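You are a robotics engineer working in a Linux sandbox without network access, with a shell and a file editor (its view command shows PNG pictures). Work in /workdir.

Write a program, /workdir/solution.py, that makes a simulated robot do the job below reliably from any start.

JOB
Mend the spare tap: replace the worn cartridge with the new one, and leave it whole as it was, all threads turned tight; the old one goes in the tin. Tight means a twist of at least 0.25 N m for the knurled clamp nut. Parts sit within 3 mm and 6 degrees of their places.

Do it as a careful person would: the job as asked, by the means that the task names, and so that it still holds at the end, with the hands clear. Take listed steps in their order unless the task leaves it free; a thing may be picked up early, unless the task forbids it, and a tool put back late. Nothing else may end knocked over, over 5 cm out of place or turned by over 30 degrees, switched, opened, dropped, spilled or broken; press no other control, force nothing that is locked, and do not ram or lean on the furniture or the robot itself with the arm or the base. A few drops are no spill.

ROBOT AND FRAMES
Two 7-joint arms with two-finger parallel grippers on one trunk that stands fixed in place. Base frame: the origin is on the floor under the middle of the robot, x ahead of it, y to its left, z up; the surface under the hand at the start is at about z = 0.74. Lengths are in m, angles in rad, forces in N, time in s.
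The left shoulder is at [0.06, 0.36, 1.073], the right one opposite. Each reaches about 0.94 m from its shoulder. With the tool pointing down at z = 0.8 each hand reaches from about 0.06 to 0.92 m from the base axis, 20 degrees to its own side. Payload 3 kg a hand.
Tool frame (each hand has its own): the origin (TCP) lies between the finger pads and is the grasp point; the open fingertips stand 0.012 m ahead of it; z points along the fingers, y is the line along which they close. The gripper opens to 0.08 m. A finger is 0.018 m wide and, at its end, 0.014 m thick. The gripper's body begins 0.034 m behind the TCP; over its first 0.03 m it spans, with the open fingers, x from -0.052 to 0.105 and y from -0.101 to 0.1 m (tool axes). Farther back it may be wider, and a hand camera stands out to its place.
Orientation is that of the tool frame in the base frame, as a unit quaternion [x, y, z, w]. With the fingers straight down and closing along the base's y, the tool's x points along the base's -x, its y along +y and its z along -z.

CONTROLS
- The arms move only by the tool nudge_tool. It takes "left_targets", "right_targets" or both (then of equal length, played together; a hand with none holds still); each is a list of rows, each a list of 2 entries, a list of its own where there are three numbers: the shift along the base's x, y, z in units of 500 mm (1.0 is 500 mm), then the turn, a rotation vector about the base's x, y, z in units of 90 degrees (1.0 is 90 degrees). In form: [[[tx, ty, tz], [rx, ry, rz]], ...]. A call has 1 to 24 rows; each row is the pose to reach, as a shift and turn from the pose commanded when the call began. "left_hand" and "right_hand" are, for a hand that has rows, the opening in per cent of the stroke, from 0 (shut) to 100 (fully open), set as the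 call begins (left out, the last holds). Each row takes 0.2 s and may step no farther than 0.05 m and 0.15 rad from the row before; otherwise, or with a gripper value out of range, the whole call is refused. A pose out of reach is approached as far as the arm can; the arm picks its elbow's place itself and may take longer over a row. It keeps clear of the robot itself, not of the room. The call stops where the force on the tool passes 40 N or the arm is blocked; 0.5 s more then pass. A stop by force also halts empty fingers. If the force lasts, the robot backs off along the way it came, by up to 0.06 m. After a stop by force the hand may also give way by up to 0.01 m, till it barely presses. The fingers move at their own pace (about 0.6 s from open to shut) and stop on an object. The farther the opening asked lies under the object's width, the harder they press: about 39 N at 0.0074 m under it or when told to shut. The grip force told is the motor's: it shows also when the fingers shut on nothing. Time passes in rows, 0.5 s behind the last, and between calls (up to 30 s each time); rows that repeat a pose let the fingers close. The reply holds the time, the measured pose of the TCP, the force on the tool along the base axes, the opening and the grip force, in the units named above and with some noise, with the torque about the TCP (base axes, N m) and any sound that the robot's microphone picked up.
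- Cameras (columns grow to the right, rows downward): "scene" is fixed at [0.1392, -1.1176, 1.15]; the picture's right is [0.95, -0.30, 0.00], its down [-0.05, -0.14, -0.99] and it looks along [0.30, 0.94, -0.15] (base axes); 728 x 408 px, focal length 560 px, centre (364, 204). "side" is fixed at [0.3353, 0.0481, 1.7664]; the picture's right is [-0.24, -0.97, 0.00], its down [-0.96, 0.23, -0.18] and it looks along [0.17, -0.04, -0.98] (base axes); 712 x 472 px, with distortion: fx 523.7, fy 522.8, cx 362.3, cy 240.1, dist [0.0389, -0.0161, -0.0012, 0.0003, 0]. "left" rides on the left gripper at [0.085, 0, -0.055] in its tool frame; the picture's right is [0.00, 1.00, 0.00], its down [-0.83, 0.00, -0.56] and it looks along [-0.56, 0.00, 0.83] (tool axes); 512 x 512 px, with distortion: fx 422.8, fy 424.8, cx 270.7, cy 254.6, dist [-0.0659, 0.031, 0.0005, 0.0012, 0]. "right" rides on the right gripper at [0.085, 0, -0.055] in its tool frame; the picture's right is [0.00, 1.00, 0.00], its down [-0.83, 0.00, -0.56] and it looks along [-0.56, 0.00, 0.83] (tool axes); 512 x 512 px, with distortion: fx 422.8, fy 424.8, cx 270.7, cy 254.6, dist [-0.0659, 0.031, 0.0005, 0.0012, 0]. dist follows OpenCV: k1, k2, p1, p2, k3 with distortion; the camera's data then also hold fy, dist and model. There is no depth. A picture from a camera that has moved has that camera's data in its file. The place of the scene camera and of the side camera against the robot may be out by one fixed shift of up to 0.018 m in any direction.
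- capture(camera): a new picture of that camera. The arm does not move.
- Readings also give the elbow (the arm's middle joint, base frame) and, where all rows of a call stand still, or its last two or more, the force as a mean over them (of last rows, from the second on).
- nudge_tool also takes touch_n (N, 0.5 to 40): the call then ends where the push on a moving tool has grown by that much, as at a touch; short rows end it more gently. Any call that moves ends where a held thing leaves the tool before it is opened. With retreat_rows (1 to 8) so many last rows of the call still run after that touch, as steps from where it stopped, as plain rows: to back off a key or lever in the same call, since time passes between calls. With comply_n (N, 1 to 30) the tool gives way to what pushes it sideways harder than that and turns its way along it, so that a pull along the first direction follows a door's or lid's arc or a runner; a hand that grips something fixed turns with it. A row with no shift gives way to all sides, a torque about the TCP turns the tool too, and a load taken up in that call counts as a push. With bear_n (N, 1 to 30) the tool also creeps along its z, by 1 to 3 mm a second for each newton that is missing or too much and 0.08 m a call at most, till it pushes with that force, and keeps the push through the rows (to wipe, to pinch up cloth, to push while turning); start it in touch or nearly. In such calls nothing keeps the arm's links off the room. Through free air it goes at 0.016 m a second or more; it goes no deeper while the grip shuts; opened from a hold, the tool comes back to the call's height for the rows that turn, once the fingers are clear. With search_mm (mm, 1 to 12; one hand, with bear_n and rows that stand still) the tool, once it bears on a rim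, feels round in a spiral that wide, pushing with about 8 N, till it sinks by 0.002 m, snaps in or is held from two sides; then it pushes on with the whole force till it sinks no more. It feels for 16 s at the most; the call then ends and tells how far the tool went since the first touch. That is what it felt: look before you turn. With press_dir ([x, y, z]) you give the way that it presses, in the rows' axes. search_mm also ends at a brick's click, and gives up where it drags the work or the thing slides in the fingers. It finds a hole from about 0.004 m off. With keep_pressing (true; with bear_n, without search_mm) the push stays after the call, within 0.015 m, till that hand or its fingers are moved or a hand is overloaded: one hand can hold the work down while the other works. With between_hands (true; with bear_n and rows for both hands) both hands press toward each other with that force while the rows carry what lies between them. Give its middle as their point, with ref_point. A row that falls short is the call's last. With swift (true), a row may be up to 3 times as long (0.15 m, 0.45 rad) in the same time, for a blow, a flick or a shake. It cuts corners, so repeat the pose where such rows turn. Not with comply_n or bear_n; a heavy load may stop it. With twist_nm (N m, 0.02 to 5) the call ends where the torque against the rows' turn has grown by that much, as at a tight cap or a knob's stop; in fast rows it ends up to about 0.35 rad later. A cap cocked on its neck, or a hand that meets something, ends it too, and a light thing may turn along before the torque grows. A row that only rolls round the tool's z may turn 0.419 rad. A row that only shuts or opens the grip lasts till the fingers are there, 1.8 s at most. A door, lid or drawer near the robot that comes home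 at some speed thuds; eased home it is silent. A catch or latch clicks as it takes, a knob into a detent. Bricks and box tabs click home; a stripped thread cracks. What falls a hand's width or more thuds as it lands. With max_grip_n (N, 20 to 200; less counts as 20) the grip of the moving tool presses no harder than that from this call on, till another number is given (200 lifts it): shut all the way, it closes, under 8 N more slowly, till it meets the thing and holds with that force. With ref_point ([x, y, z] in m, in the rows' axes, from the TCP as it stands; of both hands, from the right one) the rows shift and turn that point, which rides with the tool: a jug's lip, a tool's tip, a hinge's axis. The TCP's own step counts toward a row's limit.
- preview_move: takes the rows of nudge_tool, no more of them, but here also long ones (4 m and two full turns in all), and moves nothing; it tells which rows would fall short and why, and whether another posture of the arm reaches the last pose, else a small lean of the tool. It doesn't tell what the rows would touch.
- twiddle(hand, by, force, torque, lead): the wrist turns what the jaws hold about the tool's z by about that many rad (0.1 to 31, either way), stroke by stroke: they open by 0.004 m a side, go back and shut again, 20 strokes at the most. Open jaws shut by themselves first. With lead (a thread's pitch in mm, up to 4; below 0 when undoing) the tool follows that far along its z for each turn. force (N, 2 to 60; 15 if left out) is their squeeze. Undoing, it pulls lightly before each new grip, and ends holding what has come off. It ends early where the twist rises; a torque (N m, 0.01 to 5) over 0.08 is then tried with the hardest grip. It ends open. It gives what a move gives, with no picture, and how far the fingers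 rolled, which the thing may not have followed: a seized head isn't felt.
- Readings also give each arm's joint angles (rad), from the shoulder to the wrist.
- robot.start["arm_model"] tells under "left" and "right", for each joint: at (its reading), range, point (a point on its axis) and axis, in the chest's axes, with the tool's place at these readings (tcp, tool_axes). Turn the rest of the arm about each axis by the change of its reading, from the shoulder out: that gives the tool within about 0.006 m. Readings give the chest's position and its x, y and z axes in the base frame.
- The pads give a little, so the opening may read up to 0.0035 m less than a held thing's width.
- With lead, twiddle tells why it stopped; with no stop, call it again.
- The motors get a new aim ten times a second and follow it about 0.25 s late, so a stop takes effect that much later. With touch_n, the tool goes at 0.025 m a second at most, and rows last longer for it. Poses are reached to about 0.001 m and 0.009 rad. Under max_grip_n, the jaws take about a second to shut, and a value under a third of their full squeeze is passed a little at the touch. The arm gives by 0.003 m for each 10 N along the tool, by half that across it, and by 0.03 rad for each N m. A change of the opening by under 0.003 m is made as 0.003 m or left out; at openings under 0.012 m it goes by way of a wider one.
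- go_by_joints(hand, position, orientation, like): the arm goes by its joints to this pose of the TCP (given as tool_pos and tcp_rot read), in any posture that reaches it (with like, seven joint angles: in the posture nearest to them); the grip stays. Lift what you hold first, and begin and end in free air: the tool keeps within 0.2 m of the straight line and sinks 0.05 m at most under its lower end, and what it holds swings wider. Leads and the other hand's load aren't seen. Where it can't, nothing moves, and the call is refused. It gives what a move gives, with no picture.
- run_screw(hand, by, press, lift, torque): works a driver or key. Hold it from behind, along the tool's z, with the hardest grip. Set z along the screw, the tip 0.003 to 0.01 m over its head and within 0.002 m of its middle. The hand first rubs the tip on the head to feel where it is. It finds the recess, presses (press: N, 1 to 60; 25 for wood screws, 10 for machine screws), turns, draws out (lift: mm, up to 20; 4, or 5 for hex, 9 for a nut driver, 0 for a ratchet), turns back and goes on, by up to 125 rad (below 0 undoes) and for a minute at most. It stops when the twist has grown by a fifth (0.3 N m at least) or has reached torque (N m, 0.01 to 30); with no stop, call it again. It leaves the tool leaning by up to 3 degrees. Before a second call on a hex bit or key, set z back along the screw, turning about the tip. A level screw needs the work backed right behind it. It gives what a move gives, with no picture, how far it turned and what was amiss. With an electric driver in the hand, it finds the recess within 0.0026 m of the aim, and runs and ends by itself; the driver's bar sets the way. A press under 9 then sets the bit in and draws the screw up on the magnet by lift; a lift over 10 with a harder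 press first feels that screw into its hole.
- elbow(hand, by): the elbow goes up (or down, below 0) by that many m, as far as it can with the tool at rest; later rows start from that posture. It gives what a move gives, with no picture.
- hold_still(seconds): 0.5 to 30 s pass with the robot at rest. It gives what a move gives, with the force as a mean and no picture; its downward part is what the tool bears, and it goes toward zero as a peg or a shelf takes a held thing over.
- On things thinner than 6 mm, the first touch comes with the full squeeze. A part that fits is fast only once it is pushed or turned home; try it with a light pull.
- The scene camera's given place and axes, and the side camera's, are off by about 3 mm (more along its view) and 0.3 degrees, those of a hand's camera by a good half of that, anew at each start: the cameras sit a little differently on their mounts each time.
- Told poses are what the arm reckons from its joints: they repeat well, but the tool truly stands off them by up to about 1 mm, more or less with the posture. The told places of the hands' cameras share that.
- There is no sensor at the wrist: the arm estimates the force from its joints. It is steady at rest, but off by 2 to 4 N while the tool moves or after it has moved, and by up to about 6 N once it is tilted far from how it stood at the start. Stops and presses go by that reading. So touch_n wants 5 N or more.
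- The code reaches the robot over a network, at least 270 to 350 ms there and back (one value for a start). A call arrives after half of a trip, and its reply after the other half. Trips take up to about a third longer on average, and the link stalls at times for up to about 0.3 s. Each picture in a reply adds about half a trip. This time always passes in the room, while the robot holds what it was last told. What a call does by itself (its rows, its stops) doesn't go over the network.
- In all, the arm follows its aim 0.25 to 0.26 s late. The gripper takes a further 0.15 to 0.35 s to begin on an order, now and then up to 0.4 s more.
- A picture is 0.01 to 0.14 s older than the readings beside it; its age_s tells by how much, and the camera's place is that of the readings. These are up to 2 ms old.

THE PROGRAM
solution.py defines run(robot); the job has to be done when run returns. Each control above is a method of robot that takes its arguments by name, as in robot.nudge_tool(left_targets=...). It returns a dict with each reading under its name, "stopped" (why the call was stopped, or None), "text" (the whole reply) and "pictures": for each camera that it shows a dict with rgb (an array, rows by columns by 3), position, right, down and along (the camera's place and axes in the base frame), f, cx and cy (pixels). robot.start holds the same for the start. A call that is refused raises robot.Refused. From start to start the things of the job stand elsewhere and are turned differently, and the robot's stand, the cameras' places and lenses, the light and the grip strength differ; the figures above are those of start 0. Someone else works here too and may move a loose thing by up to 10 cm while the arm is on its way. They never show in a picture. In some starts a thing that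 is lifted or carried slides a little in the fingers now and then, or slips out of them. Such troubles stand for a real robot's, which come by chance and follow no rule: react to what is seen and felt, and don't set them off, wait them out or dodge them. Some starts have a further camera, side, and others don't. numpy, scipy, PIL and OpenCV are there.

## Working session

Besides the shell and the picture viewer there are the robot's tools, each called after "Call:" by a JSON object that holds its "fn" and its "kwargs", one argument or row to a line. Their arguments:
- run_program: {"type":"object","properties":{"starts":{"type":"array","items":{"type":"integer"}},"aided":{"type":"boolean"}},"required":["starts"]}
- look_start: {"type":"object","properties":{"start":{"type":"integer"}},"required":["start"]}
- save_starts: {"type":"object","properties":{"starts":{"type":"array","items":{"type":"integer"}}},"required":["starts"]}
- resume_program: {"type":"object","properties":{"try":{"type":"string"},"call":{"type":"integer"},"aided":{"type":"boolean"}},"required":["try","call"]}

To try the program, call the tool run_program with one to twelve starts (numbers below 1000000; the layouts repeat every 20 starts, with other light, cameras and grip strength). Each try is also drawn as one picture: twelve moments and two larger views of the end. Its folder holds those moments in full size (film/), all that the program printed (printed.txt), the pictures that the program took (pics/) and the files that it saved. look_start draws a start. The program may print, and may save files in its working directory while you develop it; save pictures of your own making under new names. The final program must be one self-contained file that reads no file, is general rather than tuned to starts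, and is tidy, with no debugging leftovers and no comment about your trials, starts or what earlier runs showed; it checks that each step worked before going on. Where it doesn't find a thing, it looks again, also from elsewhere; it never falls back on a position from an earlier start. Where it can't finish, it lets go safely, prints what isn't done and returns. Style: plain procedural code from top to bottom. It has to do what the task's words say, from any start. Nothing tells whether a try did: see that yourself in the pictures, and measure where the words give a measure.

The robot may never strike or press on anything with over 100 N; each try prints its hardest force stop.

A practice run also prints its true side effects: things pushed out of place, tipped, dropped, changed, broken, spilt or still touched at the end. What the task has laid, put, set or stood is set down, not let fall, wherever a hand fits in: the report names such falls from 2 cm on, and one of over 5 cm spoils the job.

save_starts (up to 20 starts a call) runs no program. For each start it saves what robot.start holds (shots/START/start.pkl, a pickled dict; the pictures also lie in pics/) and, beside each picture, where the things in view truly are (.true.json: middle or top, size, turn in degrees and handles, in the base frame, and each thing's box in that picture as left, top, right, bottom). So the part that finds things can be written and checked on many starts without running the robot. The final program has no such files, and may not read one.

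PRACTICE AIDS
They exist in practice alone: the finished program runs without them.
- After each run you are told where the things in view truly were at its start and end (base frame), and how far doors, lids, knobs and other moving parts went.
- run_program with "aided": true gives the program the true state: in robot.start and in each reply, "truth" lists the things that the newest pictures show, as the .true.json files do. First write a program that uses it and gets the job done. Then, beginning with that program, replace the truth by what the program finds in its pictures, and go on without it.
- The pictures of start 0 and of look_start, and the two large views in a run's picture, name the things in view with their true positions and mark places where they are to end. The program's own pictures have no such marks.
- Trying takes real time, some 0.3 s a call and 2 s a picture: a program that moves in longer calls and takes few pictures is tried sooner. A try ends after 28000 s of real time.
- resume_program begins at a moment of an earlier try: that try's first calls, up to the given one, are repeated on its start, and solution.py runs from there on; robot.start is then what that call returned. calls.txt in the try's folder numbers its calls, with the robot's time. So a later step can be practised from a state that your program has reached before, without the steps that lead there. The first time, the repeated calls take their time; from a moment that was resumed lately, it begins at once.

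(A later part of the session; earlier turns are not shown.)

```bash
cd /workdir && sed -n 900,1380p dev/main.py
```

```text
def in_tin(points):
    return (np.abs(apply(np.linalg.inv(WHERE['tin']), points)[..., :2]) < [0.052, 0.042]).all(-1)


def plan_set_down(hand):
    """The hand's state that rests the held part on the bench, as upright as can be, or the worn cartridge in the tin."""
    name, pitch = HELD[hand]['name'], pitch_in_hand(hand)
    period = np.pi / 2 if name == 'worn' else np.pi
    lean = np.clip(pitch - period * np.round(pitch / period * 0.95), -0.82, 0.82) if abs(pitch) < 2 else wrap(pitch - np.pi)
    spots = [(0, WHERE['tin'][:3, 3] + UP * 0.004)] if name == 'worn' else free_spots(name, AIM[hand][:3])
    shape, points, options = others(), hand_points(opening_for(HELD[hand]['width'])), []
    for yaw in np.radians(np.arange(0, 360, 15)) + heading(WHERE['tin']):
        tool = turned(yaw, lean * (abs(lean) > 0.03)) @ DOWN
        part = rim_points(name, tool @ HELD[hand]['grip'])
        foot = np.array([*middle(name, tool @ HELD[hand]['grip'])[:2], part[:, 2].min()])
        for cost, spot in spots:
            state, awkward = strain(hand, frame(spot - foot) @ tool)
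            if awkward < np.inf:
                cost += crowding(apply(tool, points) + spot - foot, shape) + crowding(part + spot - foot, shape, 0)
                if name == 'lever':
                    gap = np.minimum(distance(shape, part + spot - foot), room(part + spot - foot)).min()
                    cost += 20 * max(0, 0.05 - gap)
                options.append((cost + awkward, hand, state))
    option = first_reachable(options, 0.02)
    return option and option[2]


# ---------------------------------------------------------------- handling

def close_on(hand, name, width):
    """Shut the fingers; whether they met something of the width expected."""
    return abs(grip(hand, 0, 22 if name == 'dome' else 100) - width + 0.001) < 0.003


def take_hold(hand, name):
    HELD[hand] = dict(name=name, grip=np.linalg.inv(measured(hand)) @ WHERE.pop(name), width=reading(hand, 'grip_width'))


def reach_for(name):
    """Bring a hand to the part and shut it; returns the hand."""
    for _ in range(7):
        hand, goal, width = plan_grasp(name)
        hold = np.linalg.inv(WHERE[name]) @ tool_pose(goal)
        back = apply(np.linalg.inv(tool_pose(goal)), rim_points(name, WHERE[name]))[:, 2].min()
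        missed = travel(hand, backed(goal, 0.026 - back), opening_for(width)) or not track(name, [look(hand)])
        if not missed:
            exact = state_of(WHERE[name] @ hold, goal[5])
            if norm(exact[:3] - goal[:3]) > 0.006:
                continue
            move(hand, shifted(AIM[hand], exact[:3] - goal[:3], exact[5] - goal[5]))
            missed = lower(hand, exact) or not track(name, [look(hand)])
        if not missed:
            seen = (WHERE[name] @ hold)[:3, 3]
            missed = norm(seen - exact[:3]) > 0.004
        if not missed:
            creep(hand, seen, 0.0008)
            if close_on(hand, name, width):
                return hand
            grip(hand, opening_for(width))
        move(hand, backed(AIM[hand], 0.04), 0.01)
        search(name)
    raise GiveUp(f'the {LABEL[name]} could not be gripped')


def wind_back(hand, yaw):
    grip(hand, 2 * RADIUS['nut'] + 0.012)
    move(hand, altered(AIM[hand], yaw=yaw), turn=0.38)
    grip(hand, 0, 200)


def turn_nut(hand, angle, turn, **limits):
    """Turn the gripped nut, following its thread; returns why the turn ended early, or None."""
    before = AIM[hand][5]
    why = move(hand, shifted(AIM[hand], UP * PITCH * angle / (2 * np.pi), angle), turn=turn, **limits)
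    height = WHERE['nut'][2, 3] + PITCH * (AIM[hand][5] - before) / (2 * np.pi)
    WHERE['nut'] = WHERE['tap'] @ frame(UP * (np.clip(height - TABLE, SEAT['nut'], SEAT['nut'] + 0.0047)))
    return why


def comes_free(hand):
    """Pull lightly; whether what the hand grips comes along."""
    start, height = AIM[hand], measured(hand)[2, 3]
    move(hand, shifted(start, UP * 0.004), 0.002, rest=2)
    if measured(hand)[2, 3] > height + 0.0025:
        WHERE['nut'] = frame(UP * (measured(hand)[2, 3] - height)) @ WHERE['nut']
        return True
    move(hand, start)
    return False


def unscrew(hand):
    for _ in range(10):
        if WHERE['nut'][2, 3] > TABLE + SEAT['nut'] + 0.003 and comes_free(hand):
            return
        wind_back(hand, mid_yaw(hand, AIM[hand]) - STROKE / 2)
        turn_nut(hand, STROKE, 0.38)
    raise GiveUp('the clamp nut does not come off its thread')


def pick_up(name):
    """Grip the part and draw it clear of what it sits on; returns the hand."""
    for _ in range(3):
        hand = reach_for(name)
        if name == 'nut' and on_tap(name):
            unscrew(hand)
        take_hold(hand, name)
        if not move(hand, backed(AIM[hand], 0.04), 0.005):
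            look_in_hand(hand)
            return hand
        let_go(hand)
        search(name)
    raise GiveUp(f'the {LABEL[name]} is stuck')


def clings(hand, name):
    """Whether the part has gone along with one of the opened fingers."""
    view = look(hand)
    tool = view['tool']
    poses = [fit(SHAPE[name], frame(tool[:3, 1] * aside) @ WHERE[name], [view], (0.002, 0.002, 0.002, 0.02, 0.02, 0), 0.002, others(name))
             for aside in (0, PLAY / 2, -PLAY / 2)]
    pose = max(poses, key=lambda pose: evidence(name, pose, [view]))
    return evidence(name, pose, [view]) > SURE and abs((pose - WHERE[name])[:3, 3] @ tool[:3, 1]) > 0.004


def let_go(hand, length=0.05):
    """Open the fingers and draw them back from the part."""
    held = HELD.pop(hand)
    name = held['name']
    WHERE[name] = levelled(name, measured(hand) @ held['grip'])
    for _ in range(4):
        grip(hand, opening_for(held['width']))
        if name != 'dome' or abs(WHERE[name][2, 2]) < 0.99 or not clings(hand, name):
            break
        grip(hand, held['width'] - 0.005, 20)
    move(hand, backed(AIM[hand], length), 0.01, rest=1)


def set_down(hand):
    """Stand the held part on a free place of the bench, or put the worn cartridge in the tin."""
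    name = HELD[hand]['name']
    hover = 0.036 if name == 'worn' else 0.02
    for _ in range(4):
        goal = plan_set_down(hand)
        if goal is None:
            raise GiveUp(f'there is no place in reach to put the {LABEL[name]}')
        blocked = travel(hand, shifted(goal, UP * hover))
        view, pose = look_in_hand(hand)
        if name == 'worn' and not blocked:
            tin = WHERE['tin']
            blocked = not track('tin', [past_load(view)]) or norm((WHERE['tin'] - tin)[:3, 3]) > 0.008
        if not blocked:
            floor = TABLE + 0.004 * (name == 'worn')
            touched = lower(hand, shifted(AIM[hand], UP * (floor - 0.005 - rim_points(name, pose)[:, 2].min())), 0.003, 7)
            pose = look_in_hand(hand)[1]
            if rim_points(name, pose)[:, 2].min() < floor + 0.004 or touched and not HELD[hand]['seen']:
                let_go(hand)
                confirm(name, hand)
                return
        move(hand, shifted(AIM[hand], UP * 0.03), 0.01)
        for other in [other for other in LABEL if other in WHERE and WHERE[other][2, 3] < TABLE + 0.04]:
            if not track(other, orbit(hand, WHERE[other][:3, 3], 0.27, 2)):
                search(other)
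    raise GiveUp(f'the {LABEL[name]} could not be set down')


def hand_over(giver):
    """Pass the held part to the other hand, which takes it by its top; returns that hand."""
    name, taker = HELD[giver]['name'], OTHER[giver]
    lying = frame((0.42, -0.04 * SIDE[giver], 1.04), (-SIDE[giver] * np.pi / 2, 0, 0)) @ frame(-UP * HEIGHT[name] / 2)
    tools = [lying @ turned(spin) @ np.linalg.inv(HELD[giver]['grip']) for spin in np.radians(np.arange(0, 360, 15))]
    states = [state_of(tool, 0.0) for tool in tools]
    option = first_reachable([(norm(state[3:5]) + 0.3 * abs(state[5] - SIDE[giver] * 0.8), giver, state) for state in states], 0)
    if not option or travel(giver, option[2]):
        raise GiveUp(f'the {LABEL[name]} cannot be held out to the other hand')
    pose = look_in_hand(giver)[1]
    shape = placed([block(*box) for box in hand_boxes(HELD[giver]['width'])], measured(giver))
    options = []
    for spin in np.radians(spins(name)):
        hold, width = grasp(name, spin, 0)
        state = state_of(pose @ hold, 0.0)
        gap = distance(shape, apply(pose @ hold, hand_points(width))).min()
        options.append((abs(state[5] - SIDE[taker] * 0.4) - 600 * min(gap, 0.012) if gap > -0.001 else np.inf, taker, state))
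    option = first_reachable(options, 0.1, alone=False)
    if not option:
        raise GiveUp(f'the other hand cannot take the {LABEL[name]}')
    goal = option[2]
    travel(taker, backed(goal, 0.1), opening_for(width))
    move(taker, backed(goal, 0.045), 0.02, rest=1)
    view = look(taker)
    seen = fit(SHAPE[name], pose, [view], (0.002, 0.002, 0.002, 0.02, 0.02, 0.02), 0.003, shape)
    if lower(taker, shifted(goal, middle(name, seen) - middle(name, pose)), force=14) or not close_on(taker, name, width):
        grip(taker, opening_for(width))
        move(taker, backed(goal, 0.1), 0.02)
        return giver
    opening = opening_for(HELD.pop(giver)['width'])
    WHERE[name] = seen
    take_hold(taker, name)
    grip(giver, opening)
    move(giver, backed(AIM[giver], 0.11), 0.015)
    look_in_hand(use(taker))
    return taker


def hangs_well(hand):
    """Whether the held part was seen to hang straight below the hand, and deep enough in its fingers."""
    held = HELD[hand]
    aside, _, below = held['grip'][:3, 3]
    return held['seen'] and abs(pitch_in_hand(hand)) < 0.1 and abs(aside) < 0.008 and below < GRIP[held['name']] + 0.01


def fetch(name):
    """Get the part into a hand so that it hangs well; returns the hand."""
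    for _ in range(5):
        hand = pick_up(name)
        pitch = abs(pitch_in_hand(hand))
        if pitch > (0.9 if name == 'new' else 2.95):
            hand = hand_over(hand)
        if hangs_well(hand):
            return hand
        set_down(hand)
    raise GiveUp(f'the {LABEL[name]} could not be stood upright')


def put_on(hand):
    """Lower the held part onto its place on the tap and let it go; false if it would not go on."""
    name = HELD[hand]['name']
    tap, held = WHERE['tap'][:3, 3], HELD[hand]
    centre, lean = mid_yaw(hand, tap), pitch_in_hand(hand)
    yaw = np.clip(AIM[hand][5], centre - 2, centre + 2)
    if name == 'lever':
        yaw = centre + wrap(STATE['lever yaw'] - heading(DOWN @ held['grip']) - centre)
    tool = turned(yaw, lean * (abs(lean) > 0.025)) @ DOWN
    if travel(use(hand), state_of(frame(tap + UP * ENTRY[name] - (tool @ held['grip'])[:3, 3]) @ tool, yaw)):
        return False
    seat = TABLE + SEAT[name] + 0.0045 * (name == 'nut')
    for _ in range(4):
        for _ in range(4):
            view, pose = look_in_hand(hand)
            if not held['seen'] or pose[2, 2] < np.cos(0.08):
                return False
            miss = (tap_seen([past_load(view)]) - pose)[:3, 3] * [1, 1, 0]
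            twist = wrap(STATE['lever yaw'] - heading(pose)) * (name == 'lever')
            if norm(miss) < 0.0005 and abs(twist) < 0.02:
                break
            move(hand, shifted(AIM[hand], miss, twist), rest=1)
        for _ in range(2):
            lower(hand, shifted(AIM[hand], UP * (seat - 0.004 - pose[2, 3])), 0.003)
            pose = look_in_hand(hand)[1]
            if pose[2, 3] < seat + 0.003:
                let_go(hand)
                WHERE[name] = frame((*tap[:2], seat), UP * heading(pose))
                return True
            move(hand, shifted(AIM[hand], -UP * 0.004), 0.002, rest=1)
            pose = measured(hand) @ held['grip']
        move(hand, shifted(AIM[hand], UP * (TABLE + ENTRY[name] + 0.002 - pose[2, 3])), 0.005, rest=1)
    return False


def cartridge_offset(views):
    """How far the new cartridge's stem stands off the tap's axis, or None if it is not seen seated there."""
    tap = tap_seen(views, ('new',))
    pose = fit(CARTRIDGE, tap @ frame(UP * SEAT['new']), views, (0.001, 0.001, 0.001, 0.002, 0.002, 0), 0.0012, others('new'))
    if evidence('new', pose, views) < SURE or abs((pose - tap)[2, 3] - SEAT['new']) > 0.0025:
        return None
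    return (apply(pose, UP * 0.055) - apply(tap, UP * 0.12)) * [1, 1, 0]


def pinch_to_middle(hand, yaw):
    """Shift the loose cartridge to the middle of its bore, in the one direction in which the fingers close at this yaw."""
    goal = np.array([*WHERE['tap'][:2, 3], TABLE + SEAT['new'] + GRIP['new'], 0, 0, yaw])
    if travel(hand, goal, 0.022):
        return
    closing, target = tool_pose(goal)[:3, 1], goal[:3]
    for attempt in range(6):
        view = look(hand)
        offset = cartridge_offset([view])
        if offset is None or abs(offset @ closing) < 0.00013:
            return
        target = target - 0.8 * offset if attempt else tap_seen([view], ('new',))[:3, 3]
        for _ in range(12):
            miss = (target - measured(hand)[:3, 3]) @ closing
            if abs(miss) < 0.0001:
                break
            move(hand, shifted(AIM[hand], 0.6 * miss * closing), rest=1)
        grip(hand, 0, 20)
        grip(hand, 0.022)


def centre_cartridge():
    """Stand the loose cartridge in the middle of its bore, where the lever will fit it; false if it is not seated there."""
    tap = WHERE['tap'][:3, 3]
    hand = nearest_hand(tap)
    for _ in range(3):
        offset = cartridge_offset(orbit(hand, tap, 0.165))
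        if offset is None or norm(offset) < 0.00025:
            return offset is not None
        for side in (1, -1):
            pinch_to_middle(hand, mid_yaw(hand, tap) + side * np.pi / 4)
    return True


def tighten(hand):
    """Twist the nut on in small steps, gripping anew where the pads slip; whether it was felt to bear the twist."""
    for _ in range(5):
        wind_back(hand, mid_yaw(hand, AIM[hand]))
        twists = [0]
        while len(twists) < 9 and max(twists) < 1.5 * TIGHT:
            turn_nut(hand, -0.04, 0.02, rest=3)
            twists.append(reading(hand, 'ft_torque')[2])
        grip(hand, opening_for(2 * RADIUS['nut']))
        if max(twists) - reading(hand, 'ft_torque')[2] > TIGHT:
            return True
    return False


def screw_on():
    """Turn the nut down its thread till it is tight; whether it is, and seated."""
    hand = reach_for('nut')
    move(hand, shifted(AIM[hand], -UP * 0.0015))
    for _ in range(9):
        wind_back(hand, mid_yaw(hand, AIM[hand]) + STROKE / 2)
        nearly_down = WHERE['nut'][2, 3] < TABLE + SEAT['nut'] + 0.0013
        if turn_nut(hand, -STROKE, 0.08 if nearly_down else 0.2, twist_nm=TIGHT):
            break
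    tight = tighten(hand)
    move(hand, backed(AIM[hand], 0.045), 0.01)
    views = orbit(hand, WHERE['tap'][:3, 3], 0.165, 3)
    tap = tap_seen(views, ('nut',))
    pose = fit(SHAPE['nut'], WHERE['nut'], views, (0.001, 0.001, 0.003, 0.03, 0.03, 0), 0.002, others('nut'))
    height = (pose - tap)[2, 3]
    WHERE['nut'] = WHERE['tap'] @ frame(UP * height)
    return tight and evidence('nut', pose, views) > SURE and height < SEAT['nut'] + 0.0015


def clamp():
    """Tighten the nut on a cartridge that stands in the middle."""
    tap = WHERE['tap'][:3, 3]
    for attempt in range(4):
        if not screw_on():
            return False
        offset = cartridge_offset(orbit(nearest_hand(tap), tap, 0.165))
        if attempt == 3 or offset is not None and norm(offset) < 0.0004:
            break
        hand = reach_for('nut')
        wind_back(hand, mid_yaw(hand, AIM[hand]) - STROKE / 2)
        turn_nut(hand, STROKE / 2, 0.2)
        grip(hand, opening_for(2 * RADIUS['nut']))
        centre_cartridge()
    return True


def press_home(name):
    """Push the dome or the lever down with the fingertips till it snaps; whether it did and sits as it should."""
    tap = WHERE['tap'][:3, 3]
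    hand, top = use(nearest_hand(tap)), TABLE + SEAT[name] + HEIGHT[name] + 0.012
    above = np.array([*tap[:2], top + 0.02, 0, 0, heading(WHERE['tap'])])
    above[5] = np.clip(above[5], mid_yaw(hand, tap) - 2, mid_yaw(hand, tap) + 2)
    travel(hand, above, 0.012 if name == 'lever' else 0.028)
    for _ in range(2):
        lower(hand, altered(AIM[hand], z=top - 0.011), 0.0015, 28)
        move(hand, altered(AIM[hand], z=top + 0.02), 0.005, rest=1)
        if STATE['snapped']:
            break
    grip(hand, 0.08)
    views = orbit(hand, tap, 0.19, 3)
    pose = fit(SHAPE[name], WHERE[name], views, (0.001, 0.001, 0.002, 0.05, 0.05, 0.1 * (name == 'lever')), 0.002, others(name))
    if evidence(name, pose, views) < SURE:
        search(name)
        return False
    WHERE[name] = levelled(name, pose)
    twist = wrap(heading(pose) - STATE['lever yaw']) * (name == 'lever')
    return STATE['snapped'] and pose[2, 3] < TABLE + SEAT[name] + 0.002 and pose[2, 2] > np.cos(0.045) and abs(twist) < 0.06


# ---------------------------------------------------------------- the job

def out_of_the_way(name):
    points = rim_points(name, WHERE[name])
    low = points[:, 2].min() < TABLE + 0.008
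    if name == 'worn':
        return low and in_tin(middle(name, WHERE[name]))
    return low and distance(others(name), points).min() > 0.005 and not in_tin(points).any()


def lay_aside(name):
    """Take the part off the tap and put it on the bench, or the worn cartridge in the tin."""
    for _ in range(8):
        if out_of_the_way(name):
            return
        try:
            set_down(pick_up(name))
        except Dropped as lost:
            recover(*lost.args)
    raise GiveUp(f'the {LABEL[name]} could not be put aside')


def fit_on(name):
    """Put the part on the tap and make it fast."""
    fasten = {'new': centre_cartridge, 'nut': clamp}.get(name, lambda: press_home(name))
    ready = False
    for _ in range(8):
        try:
            if not ready:
                hand = fetch(name)
                STATE['snapped'] = False
                if not put_on(hand):
                    set_down(hand)
                    continue
            if fasten():
                return
            ready = False
            search(name)
        except Dropped as lost:
            recover(*lost.args)
            ready = name != 'lever' and on_tap(name)
    raise GiveUp(f'the {LABEL[name]} could not be made fast')


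def check_tin(name):
    """See that the worn cartridge is still in the tin, and put it back if not."""
    place = WHERE['tin'][:3, 3]
    views = orbit(nearest_hand(place), place, 0.22, 3)
    for thing in ('tin', name):
        if not track(thing, views):
            search(thing)
    lay_aside(name)


def recover(name):
    """After a part has slipped from the fingers: lift the hands clear and find it."""
    for hand in SIDE:
        if norm(AIM[hand][3:5]) > 1:
            move(hand, backed(AIM[hand], 0.1), 0.02)
    for hand in SIDE:
        if norm(AIM[hand] - IDLE[hand]) > 0.05:
            move(hand, altered(AIM[hand], z=max(AIM[hand][2], TABLE + 0.3)), 0.03)
            grip(hand, 0.08)
    search(name)


def withdraw():
    """Put down what the hands hold, and take them out of the way."""
    for hand in SIDE:
        try:
            if hand in HELD:
                set_down(hand)
        except (Dropped, GiveUp):
            if hand in HELD:
                lower(hand, altered(AIM[hand], z=TABLE))
                let_go(hand)
    for hand in sorted(SIDE, key=lambda hand: -norm(AIM[hand] - IDLE[hand])):
        grip(hand, max(reading(hand, 'grip_width'), min(0.08, reading(hand, 'grip_width') + PLAY)))
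        travel(hand, IDLE[hand])


def run(robot):
    for table in (STATE, HELD, WHERE):
        table.clear()
    STATE.update(robot=robot, reply=robot.start, snapped=False)
    for hand in SIDE:
        AIM[hand], MOUNT[hand] = state_of(measured(hand), 0.0), np.eye(4)
    steps = [(f'take off the {LABEL[name]}', lay_aside, name) for name in ('lever', 'dome', 'nut')]
    steps += [('put the worn cartridge in the tin', lay_aside, 'worn')]
    steps += [(f'fit the {LABEL[name]}', fit_on, name) for name in ('new', 'nut', 'dome', 'lever')]
    steps += [('see that the worn cartridge is in the tin', check_tin, 'worn')]
    try:
        survey()
        while steps:
            _, action, name = steps[0]
            action(name)
            steps.pop(0)
        print('The tap is mended, and the worn cartridge is in the tin.')
    except (GiveUp, Dropped, robot.Refused) as trouble:
        print(f'Stopped: {trouble}. Not done: {", ".join(step[0] for step in steps)}.')
    try:
        withdraw()
    except (GiveUp, Dropped, robot.Refused) as trouble:
        print(f'The hands could not be taken out of the way: {trouble}.')
```

```bash
cd /workdir && cat dev/dbg.py && cat lg.sh && cat build.sh && cat dev/rv.py && cat dev/ed.py
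```

```text
# ======== debugging add-on
import pickle, time, traceback
np.set_printoptions(suppress=True, precision=4, linewidth=200)
_N = {'lever': 'spare tap lever', 'dome': 'dome cover', 'nut': 'knurled clamp nut', 'worn': 'worn cartridge', 'new': 'new cartridge', 'tin': 'tin'}
_D = dict(n=0, truth={}, depth=0, log=open('log.txt', 'w'))
def _p(*a): print('  ' * _D['depth'], *a, file=_D['log'], flush=True)
def _pose(P): return '%s tilt %.1f yaw %.1f' % (np.round(P[:3, 3], 4), np.degrees(angle_between(UP, P[:3, 2])), np.degrees(heading(P)))
def _true(name):
    t = _D['truth'].get(_N.get(name))
    return '' if not t else 'TRUE %s foot %.3f tilt %s yaw %s' % (t['centre'], t['foot_top_z'][0], t['tilt'], t['yaw'] + 90)
def _fmt(x):
    if isinstance(x, np.ndarray): return _pose(x) if x.shape == (4, 4) else str(np.round(x, 4)) if x.size < 8 else 'arr%s' % (x.shape,)
    if isinstance(x, dict): return 'v%s' % x.get('n', '')
    if isinstance(x, (list, tuple)): return '[' + ', '.join(_fmt(y) for y in x[:6]) + (' ..%d' % len(x) if len(x) > 6 else '') + ']'
    if isinstance(x, float): return '%.4f' % x
    return str(x)
def _wrap(name, enter=True, after=None):
    f = globals()[name]
    def g(*a, **k):
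        if enter: _p('>', name, *[_fmt(x) for x in a], 't=%.0f' % STATE['reply']['time_s'])
        _D['depth'] += enter; t = time.process_time()
        try: r = f(*a, **k)
        except Exception as e:
            _p('!! %s in %s: %s' % (type(e).__name__, name, e)); raise
        finally: _D['depth'] -= enter
        _p('<' if enter else '=', name, *([] if enter else [_fmt(x) for x in a[:1]]), '->', _fmt(r), after(a, r) if after else '', 'cpu %.1f' % (time.process_time() - t) if time.process_time() - t > 1 else '')
        return r
    globals()[name] = g
_move = move
def move(hand, goal, *a, **k):
    try: return _move(hand, goal, *a, **k)
    finally:
        r = STATE['reply']; e = state_of(measured(hand), AIM[hand][5]) - AIM[hand]
        extra = [l for l in r['text'].split('\n') if not l.startswith(('left_', 'right_', 'time_s', 'chest', 'stops so far')) and 'joints allow' not in l and 'as was asked' not in l]
        _p('mv', hand[0], np.round(AIM[hand], 4), 'e', np.round(e[:3] * 1000, 1), np.round(np.degrees(e[3:]), 1), 'F', r[hand + '_force'], 'Tz', r[hand + '_ft_torque'][2], 'w', r[hand + '_grip_width'], 'j7', r[hand + '_joint angles'][6], *(['!!'] + [x[:110] for x in extra] if extra else []))
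def look(hand):
    r = STATE['robot'].capture(camera=hand); pic = r['pictures'][hand]
    for t in r.get('truth', []): _D['truth'][t['name']] = t
    _D['n'] += 1
    v = make_view(pic, hand, measured(hand), reading(hand, 'grip_width')); v['n'] = _D['n']
    pickle.dump(dict(pic=dict(pic, rgb=None), png=cv2.imencode('.png', pic['rgb'])[1], truth=r.get('truth', []), hand=hand, tool=measured(hand), w=reading(hand, 'grip_width'),
                     WHERE=WHERE, HELD=HELD, MOUNT=MOUNT, AIM=AIM, t=STATE['reply']['time_s'], extra={k: STATE[k] for k in STATE if k not in ('robot', 'reply', 'map')}), open('v%03d.pkl' % _D['n'], 'wb'))
    return v
_merit = evidence
def evidence(name, pose, views):
    _D['merit'] = m = _merit(name, pose, views); _D['merits'] = _D.get('merits', [])[-3:] + [round(float(m), 2)]
    return m
_map = map_bench
def map_bench(views):
    _map(views); pickle.dump(STATE['map'], open('map.pkl', 'wb'))
    for h in SIDE: _p('MOUNT', h, np.round(MOUNT[h][:3, 3] * 1000, 1), np.round(np.degrees(Rot.from_matrix(MOUNT[h][:3, :3]).as_rotvec()), 2))
    for n in WHERE: _p(n, _pose(WHERE[n]), _true(n))
for _n in 'survey lay_aside check_tin fit_on recover pick_up reach_for unscrew set_down hand_over fetch put_on centre_cartridge pinch_to_middle tighten screw_on clamp press_home withdraw let_go'.split(): _wrap(_n)
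_wrap('search', after=lambda a, r: '%s %s' % (_pose(WHERE[a[0]]), _true(a[0])))
_wrap('track', False, lambda a, r: 'v%d merit %.2f %s %s' % (_D['n'], _D['merit'], _pose(WHERE[a[0]]), _true(a[0])))
_wrap('look_in_hand', False, lambda a, r: 'seen %s merit %s grip %s pitch %.1f %s' % (HELD[a[0]]['seen'], _D['merits'], np.round(HELD[a[0]]['grip'][:3, 3] * 1000, 1), np.degrees(pitch_in_hand(a[0])), _true(HELD[a[0]]['name'])))
for _n in 'best_poses plan_grasp plan_set_down tap_seen clings reachable'.split(): _wrap(_n, False)
_wrap('cartridge_offset', False, lambda a, r: 'merit %.2f off %s lat %s' % (_D['merit'], None if r is None else np.round(r[:2] * 1000, 2), None if r is None else np.round(r @ a[0][0]['tool'][:3, 1] * 1000, 2)))
_run = run
def run(robot):
    try: _run(robot)
    except Exception:
        _p(traceback.format_exc()); print(traceback.format_exc()[-900:])
#!/bin/sh
# lg.sh run : short story of a run
f=$(ls -d /workdir/runs/$1*)/log.txt
grep -E 'search|recover|hand_over|!!|False|^ > |fit_on|Error|File|clings.*True' $f | grep -vE 'reachable|clings.*False|heard: (snap|pop) *$|< fit_on|torque grew' | sed -E 's/ +/ /g; s/mv (.) \[[^]]*\] e \[[^]]*\] \[[^]]*\]/mv \1/' | cut -c1-${2:-190} | head -${3:-40}
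#!/bin/sh
# build.sh [extra files]: clean program plus add-ons
cd /workdir; cat dev/main.py "$@" > solution.py; python3 -c "import ast;ast.parse(open('solution.py').read())"; wc -l solution.py
"""replay tools for the new pickles"""
import pickle, sys, glob, cv2, numpy as np
sys.path.insert(0,'/workdir/dev')
import main as M
np.set_printoptions(suppress=True, precision=4, linewidth=200)
def load(run, n, state=True):
    d=pickle.load(open(glob.glob('/workdir/runs/%s/v%03d.pkl'%(run,n))[0],'rb'))
    d['pic']['rgb']=cv2.imdecode(d['png'],1)
    if state:
        for k in ('WHERE','HELD','MOUNT','AIM'):
            getattr(M,k).clear(); getattr(M,k).update(d[k])
        M.STATE.update(d['extra'])
        f=glob.glob('/workdir/runs/%s/map.pkl'%run)
        if f: M.STATE['map']=pickle.load(open(f[0],'rb'))
    v=M.make_view(d['pic'],d['hand'],d['tool'],d['w']); v['n']=n; v['d']=d
    return v
def image(v):
    p=v['d']['pic']
    return cv2.undistort(p['rgb'],v['matrix'],np.array(p.get('dist',np.zeros(5)),float))[...,::-1].copy()
def draw(v, things=None, scale=1.0, crop=None):
    im=cv2.resize(image(v),None,fx=scale,fy=scale,interpolation=cv2.INTER_CUBIC)
    if things is None:
        things=list(v['d']['WHERE'].items())+[(h['name'],v['tool']@h['grip']) for k,h in v['d']['HELD'].items() if k==v['hand']]
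    for name,pose in things:
        pts,_=M.visible(v,M.placed(M.SHAPE[name],pose),[p for n,q in things if q is not pose for p in M.placed(M.SHAPE[n],q)])
        for x,y in M.project(v,pts) if len(pts) else []:
            cv2.circle(im,(int((x+.5)*scale),int((y+.5)*scale)),1,(0,255,0),-1)
    cv2.putText(im,'v%d t%.0f'%(v['n'],v['d']['t']),(5,18),0,0.6,(0,255,255),2)
    return im
def grid(ims,cols,out):
    ims=list(ims)
    while len(ims)%cols: ims.append(np.zeros_like(ims[0]))
    cv2.imwrite(out,np.vstack([np.hstack(ims[i:i+cols]) for i in range(0,len(ims),cols)]))
if __name__=='__main__':
    run=sys.argv[1]; ns=[]
    for a in sys.argv[4:]:
        ns+=range(int(a.split('-')[0]),int(a.split('-')[-1])+1)
    grid([draw(load(run,n),scale=float(sys.argv[3])) for n in ns],int(sys.argv[2]),'/tmp/o.png')
class Ed:
    def __init__(s,f='/workdir/dev/main.py'): s.f=f; s.s=open(f).read()
    def rep(s,a,b,n=1):
        assert s.s.count(a)==n,(a,s.s.count(a)); s.s=s.s.replace(a,b)
    def fn(s,name,text):
        a=s.s.index('\ndef %s('%name)+1; b=s.s.index('\n\n\n',a) if '\n\n\n' in s.s[a:] else len(s.s)-1
        s.s=s.s[:a]+text.strip('\n')+s.s[b:] if text else s.s[:a]+s.s[b+3:]
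    def save(s): open(s.f,'w').write(s.s)
```

```bash
cd /workdir && ls runs/026_start36 | head -20; grep -n "reach_for" runs/026_start36/log.txt | head -20
```

```text
calls.txt
film
film.png
log.txt
map.pkl
pics
printed.txt
solution.py
v001.pkl
v002.pkl
v003.pkl
v004.pkl
v005.pkl
v006.pkl
v007.pkl
v008.pkl
v009.pkl
v010.pkl
v011.pkl
v012.pkl
37:     > reach_for lever t=55
46:     < reach_for -> left  
67:     > reach_for dome t=98
78:     < reach_for -> left  
101:     > reach_for nut t=134
112:     < reach_for -> left  
161:     > reach_for worn t=224
171:     < reach_for -> left  
195:       > reach_for new t=257
352:         !! GiveUp in reach_for: the new cartridge could not be gripped
```

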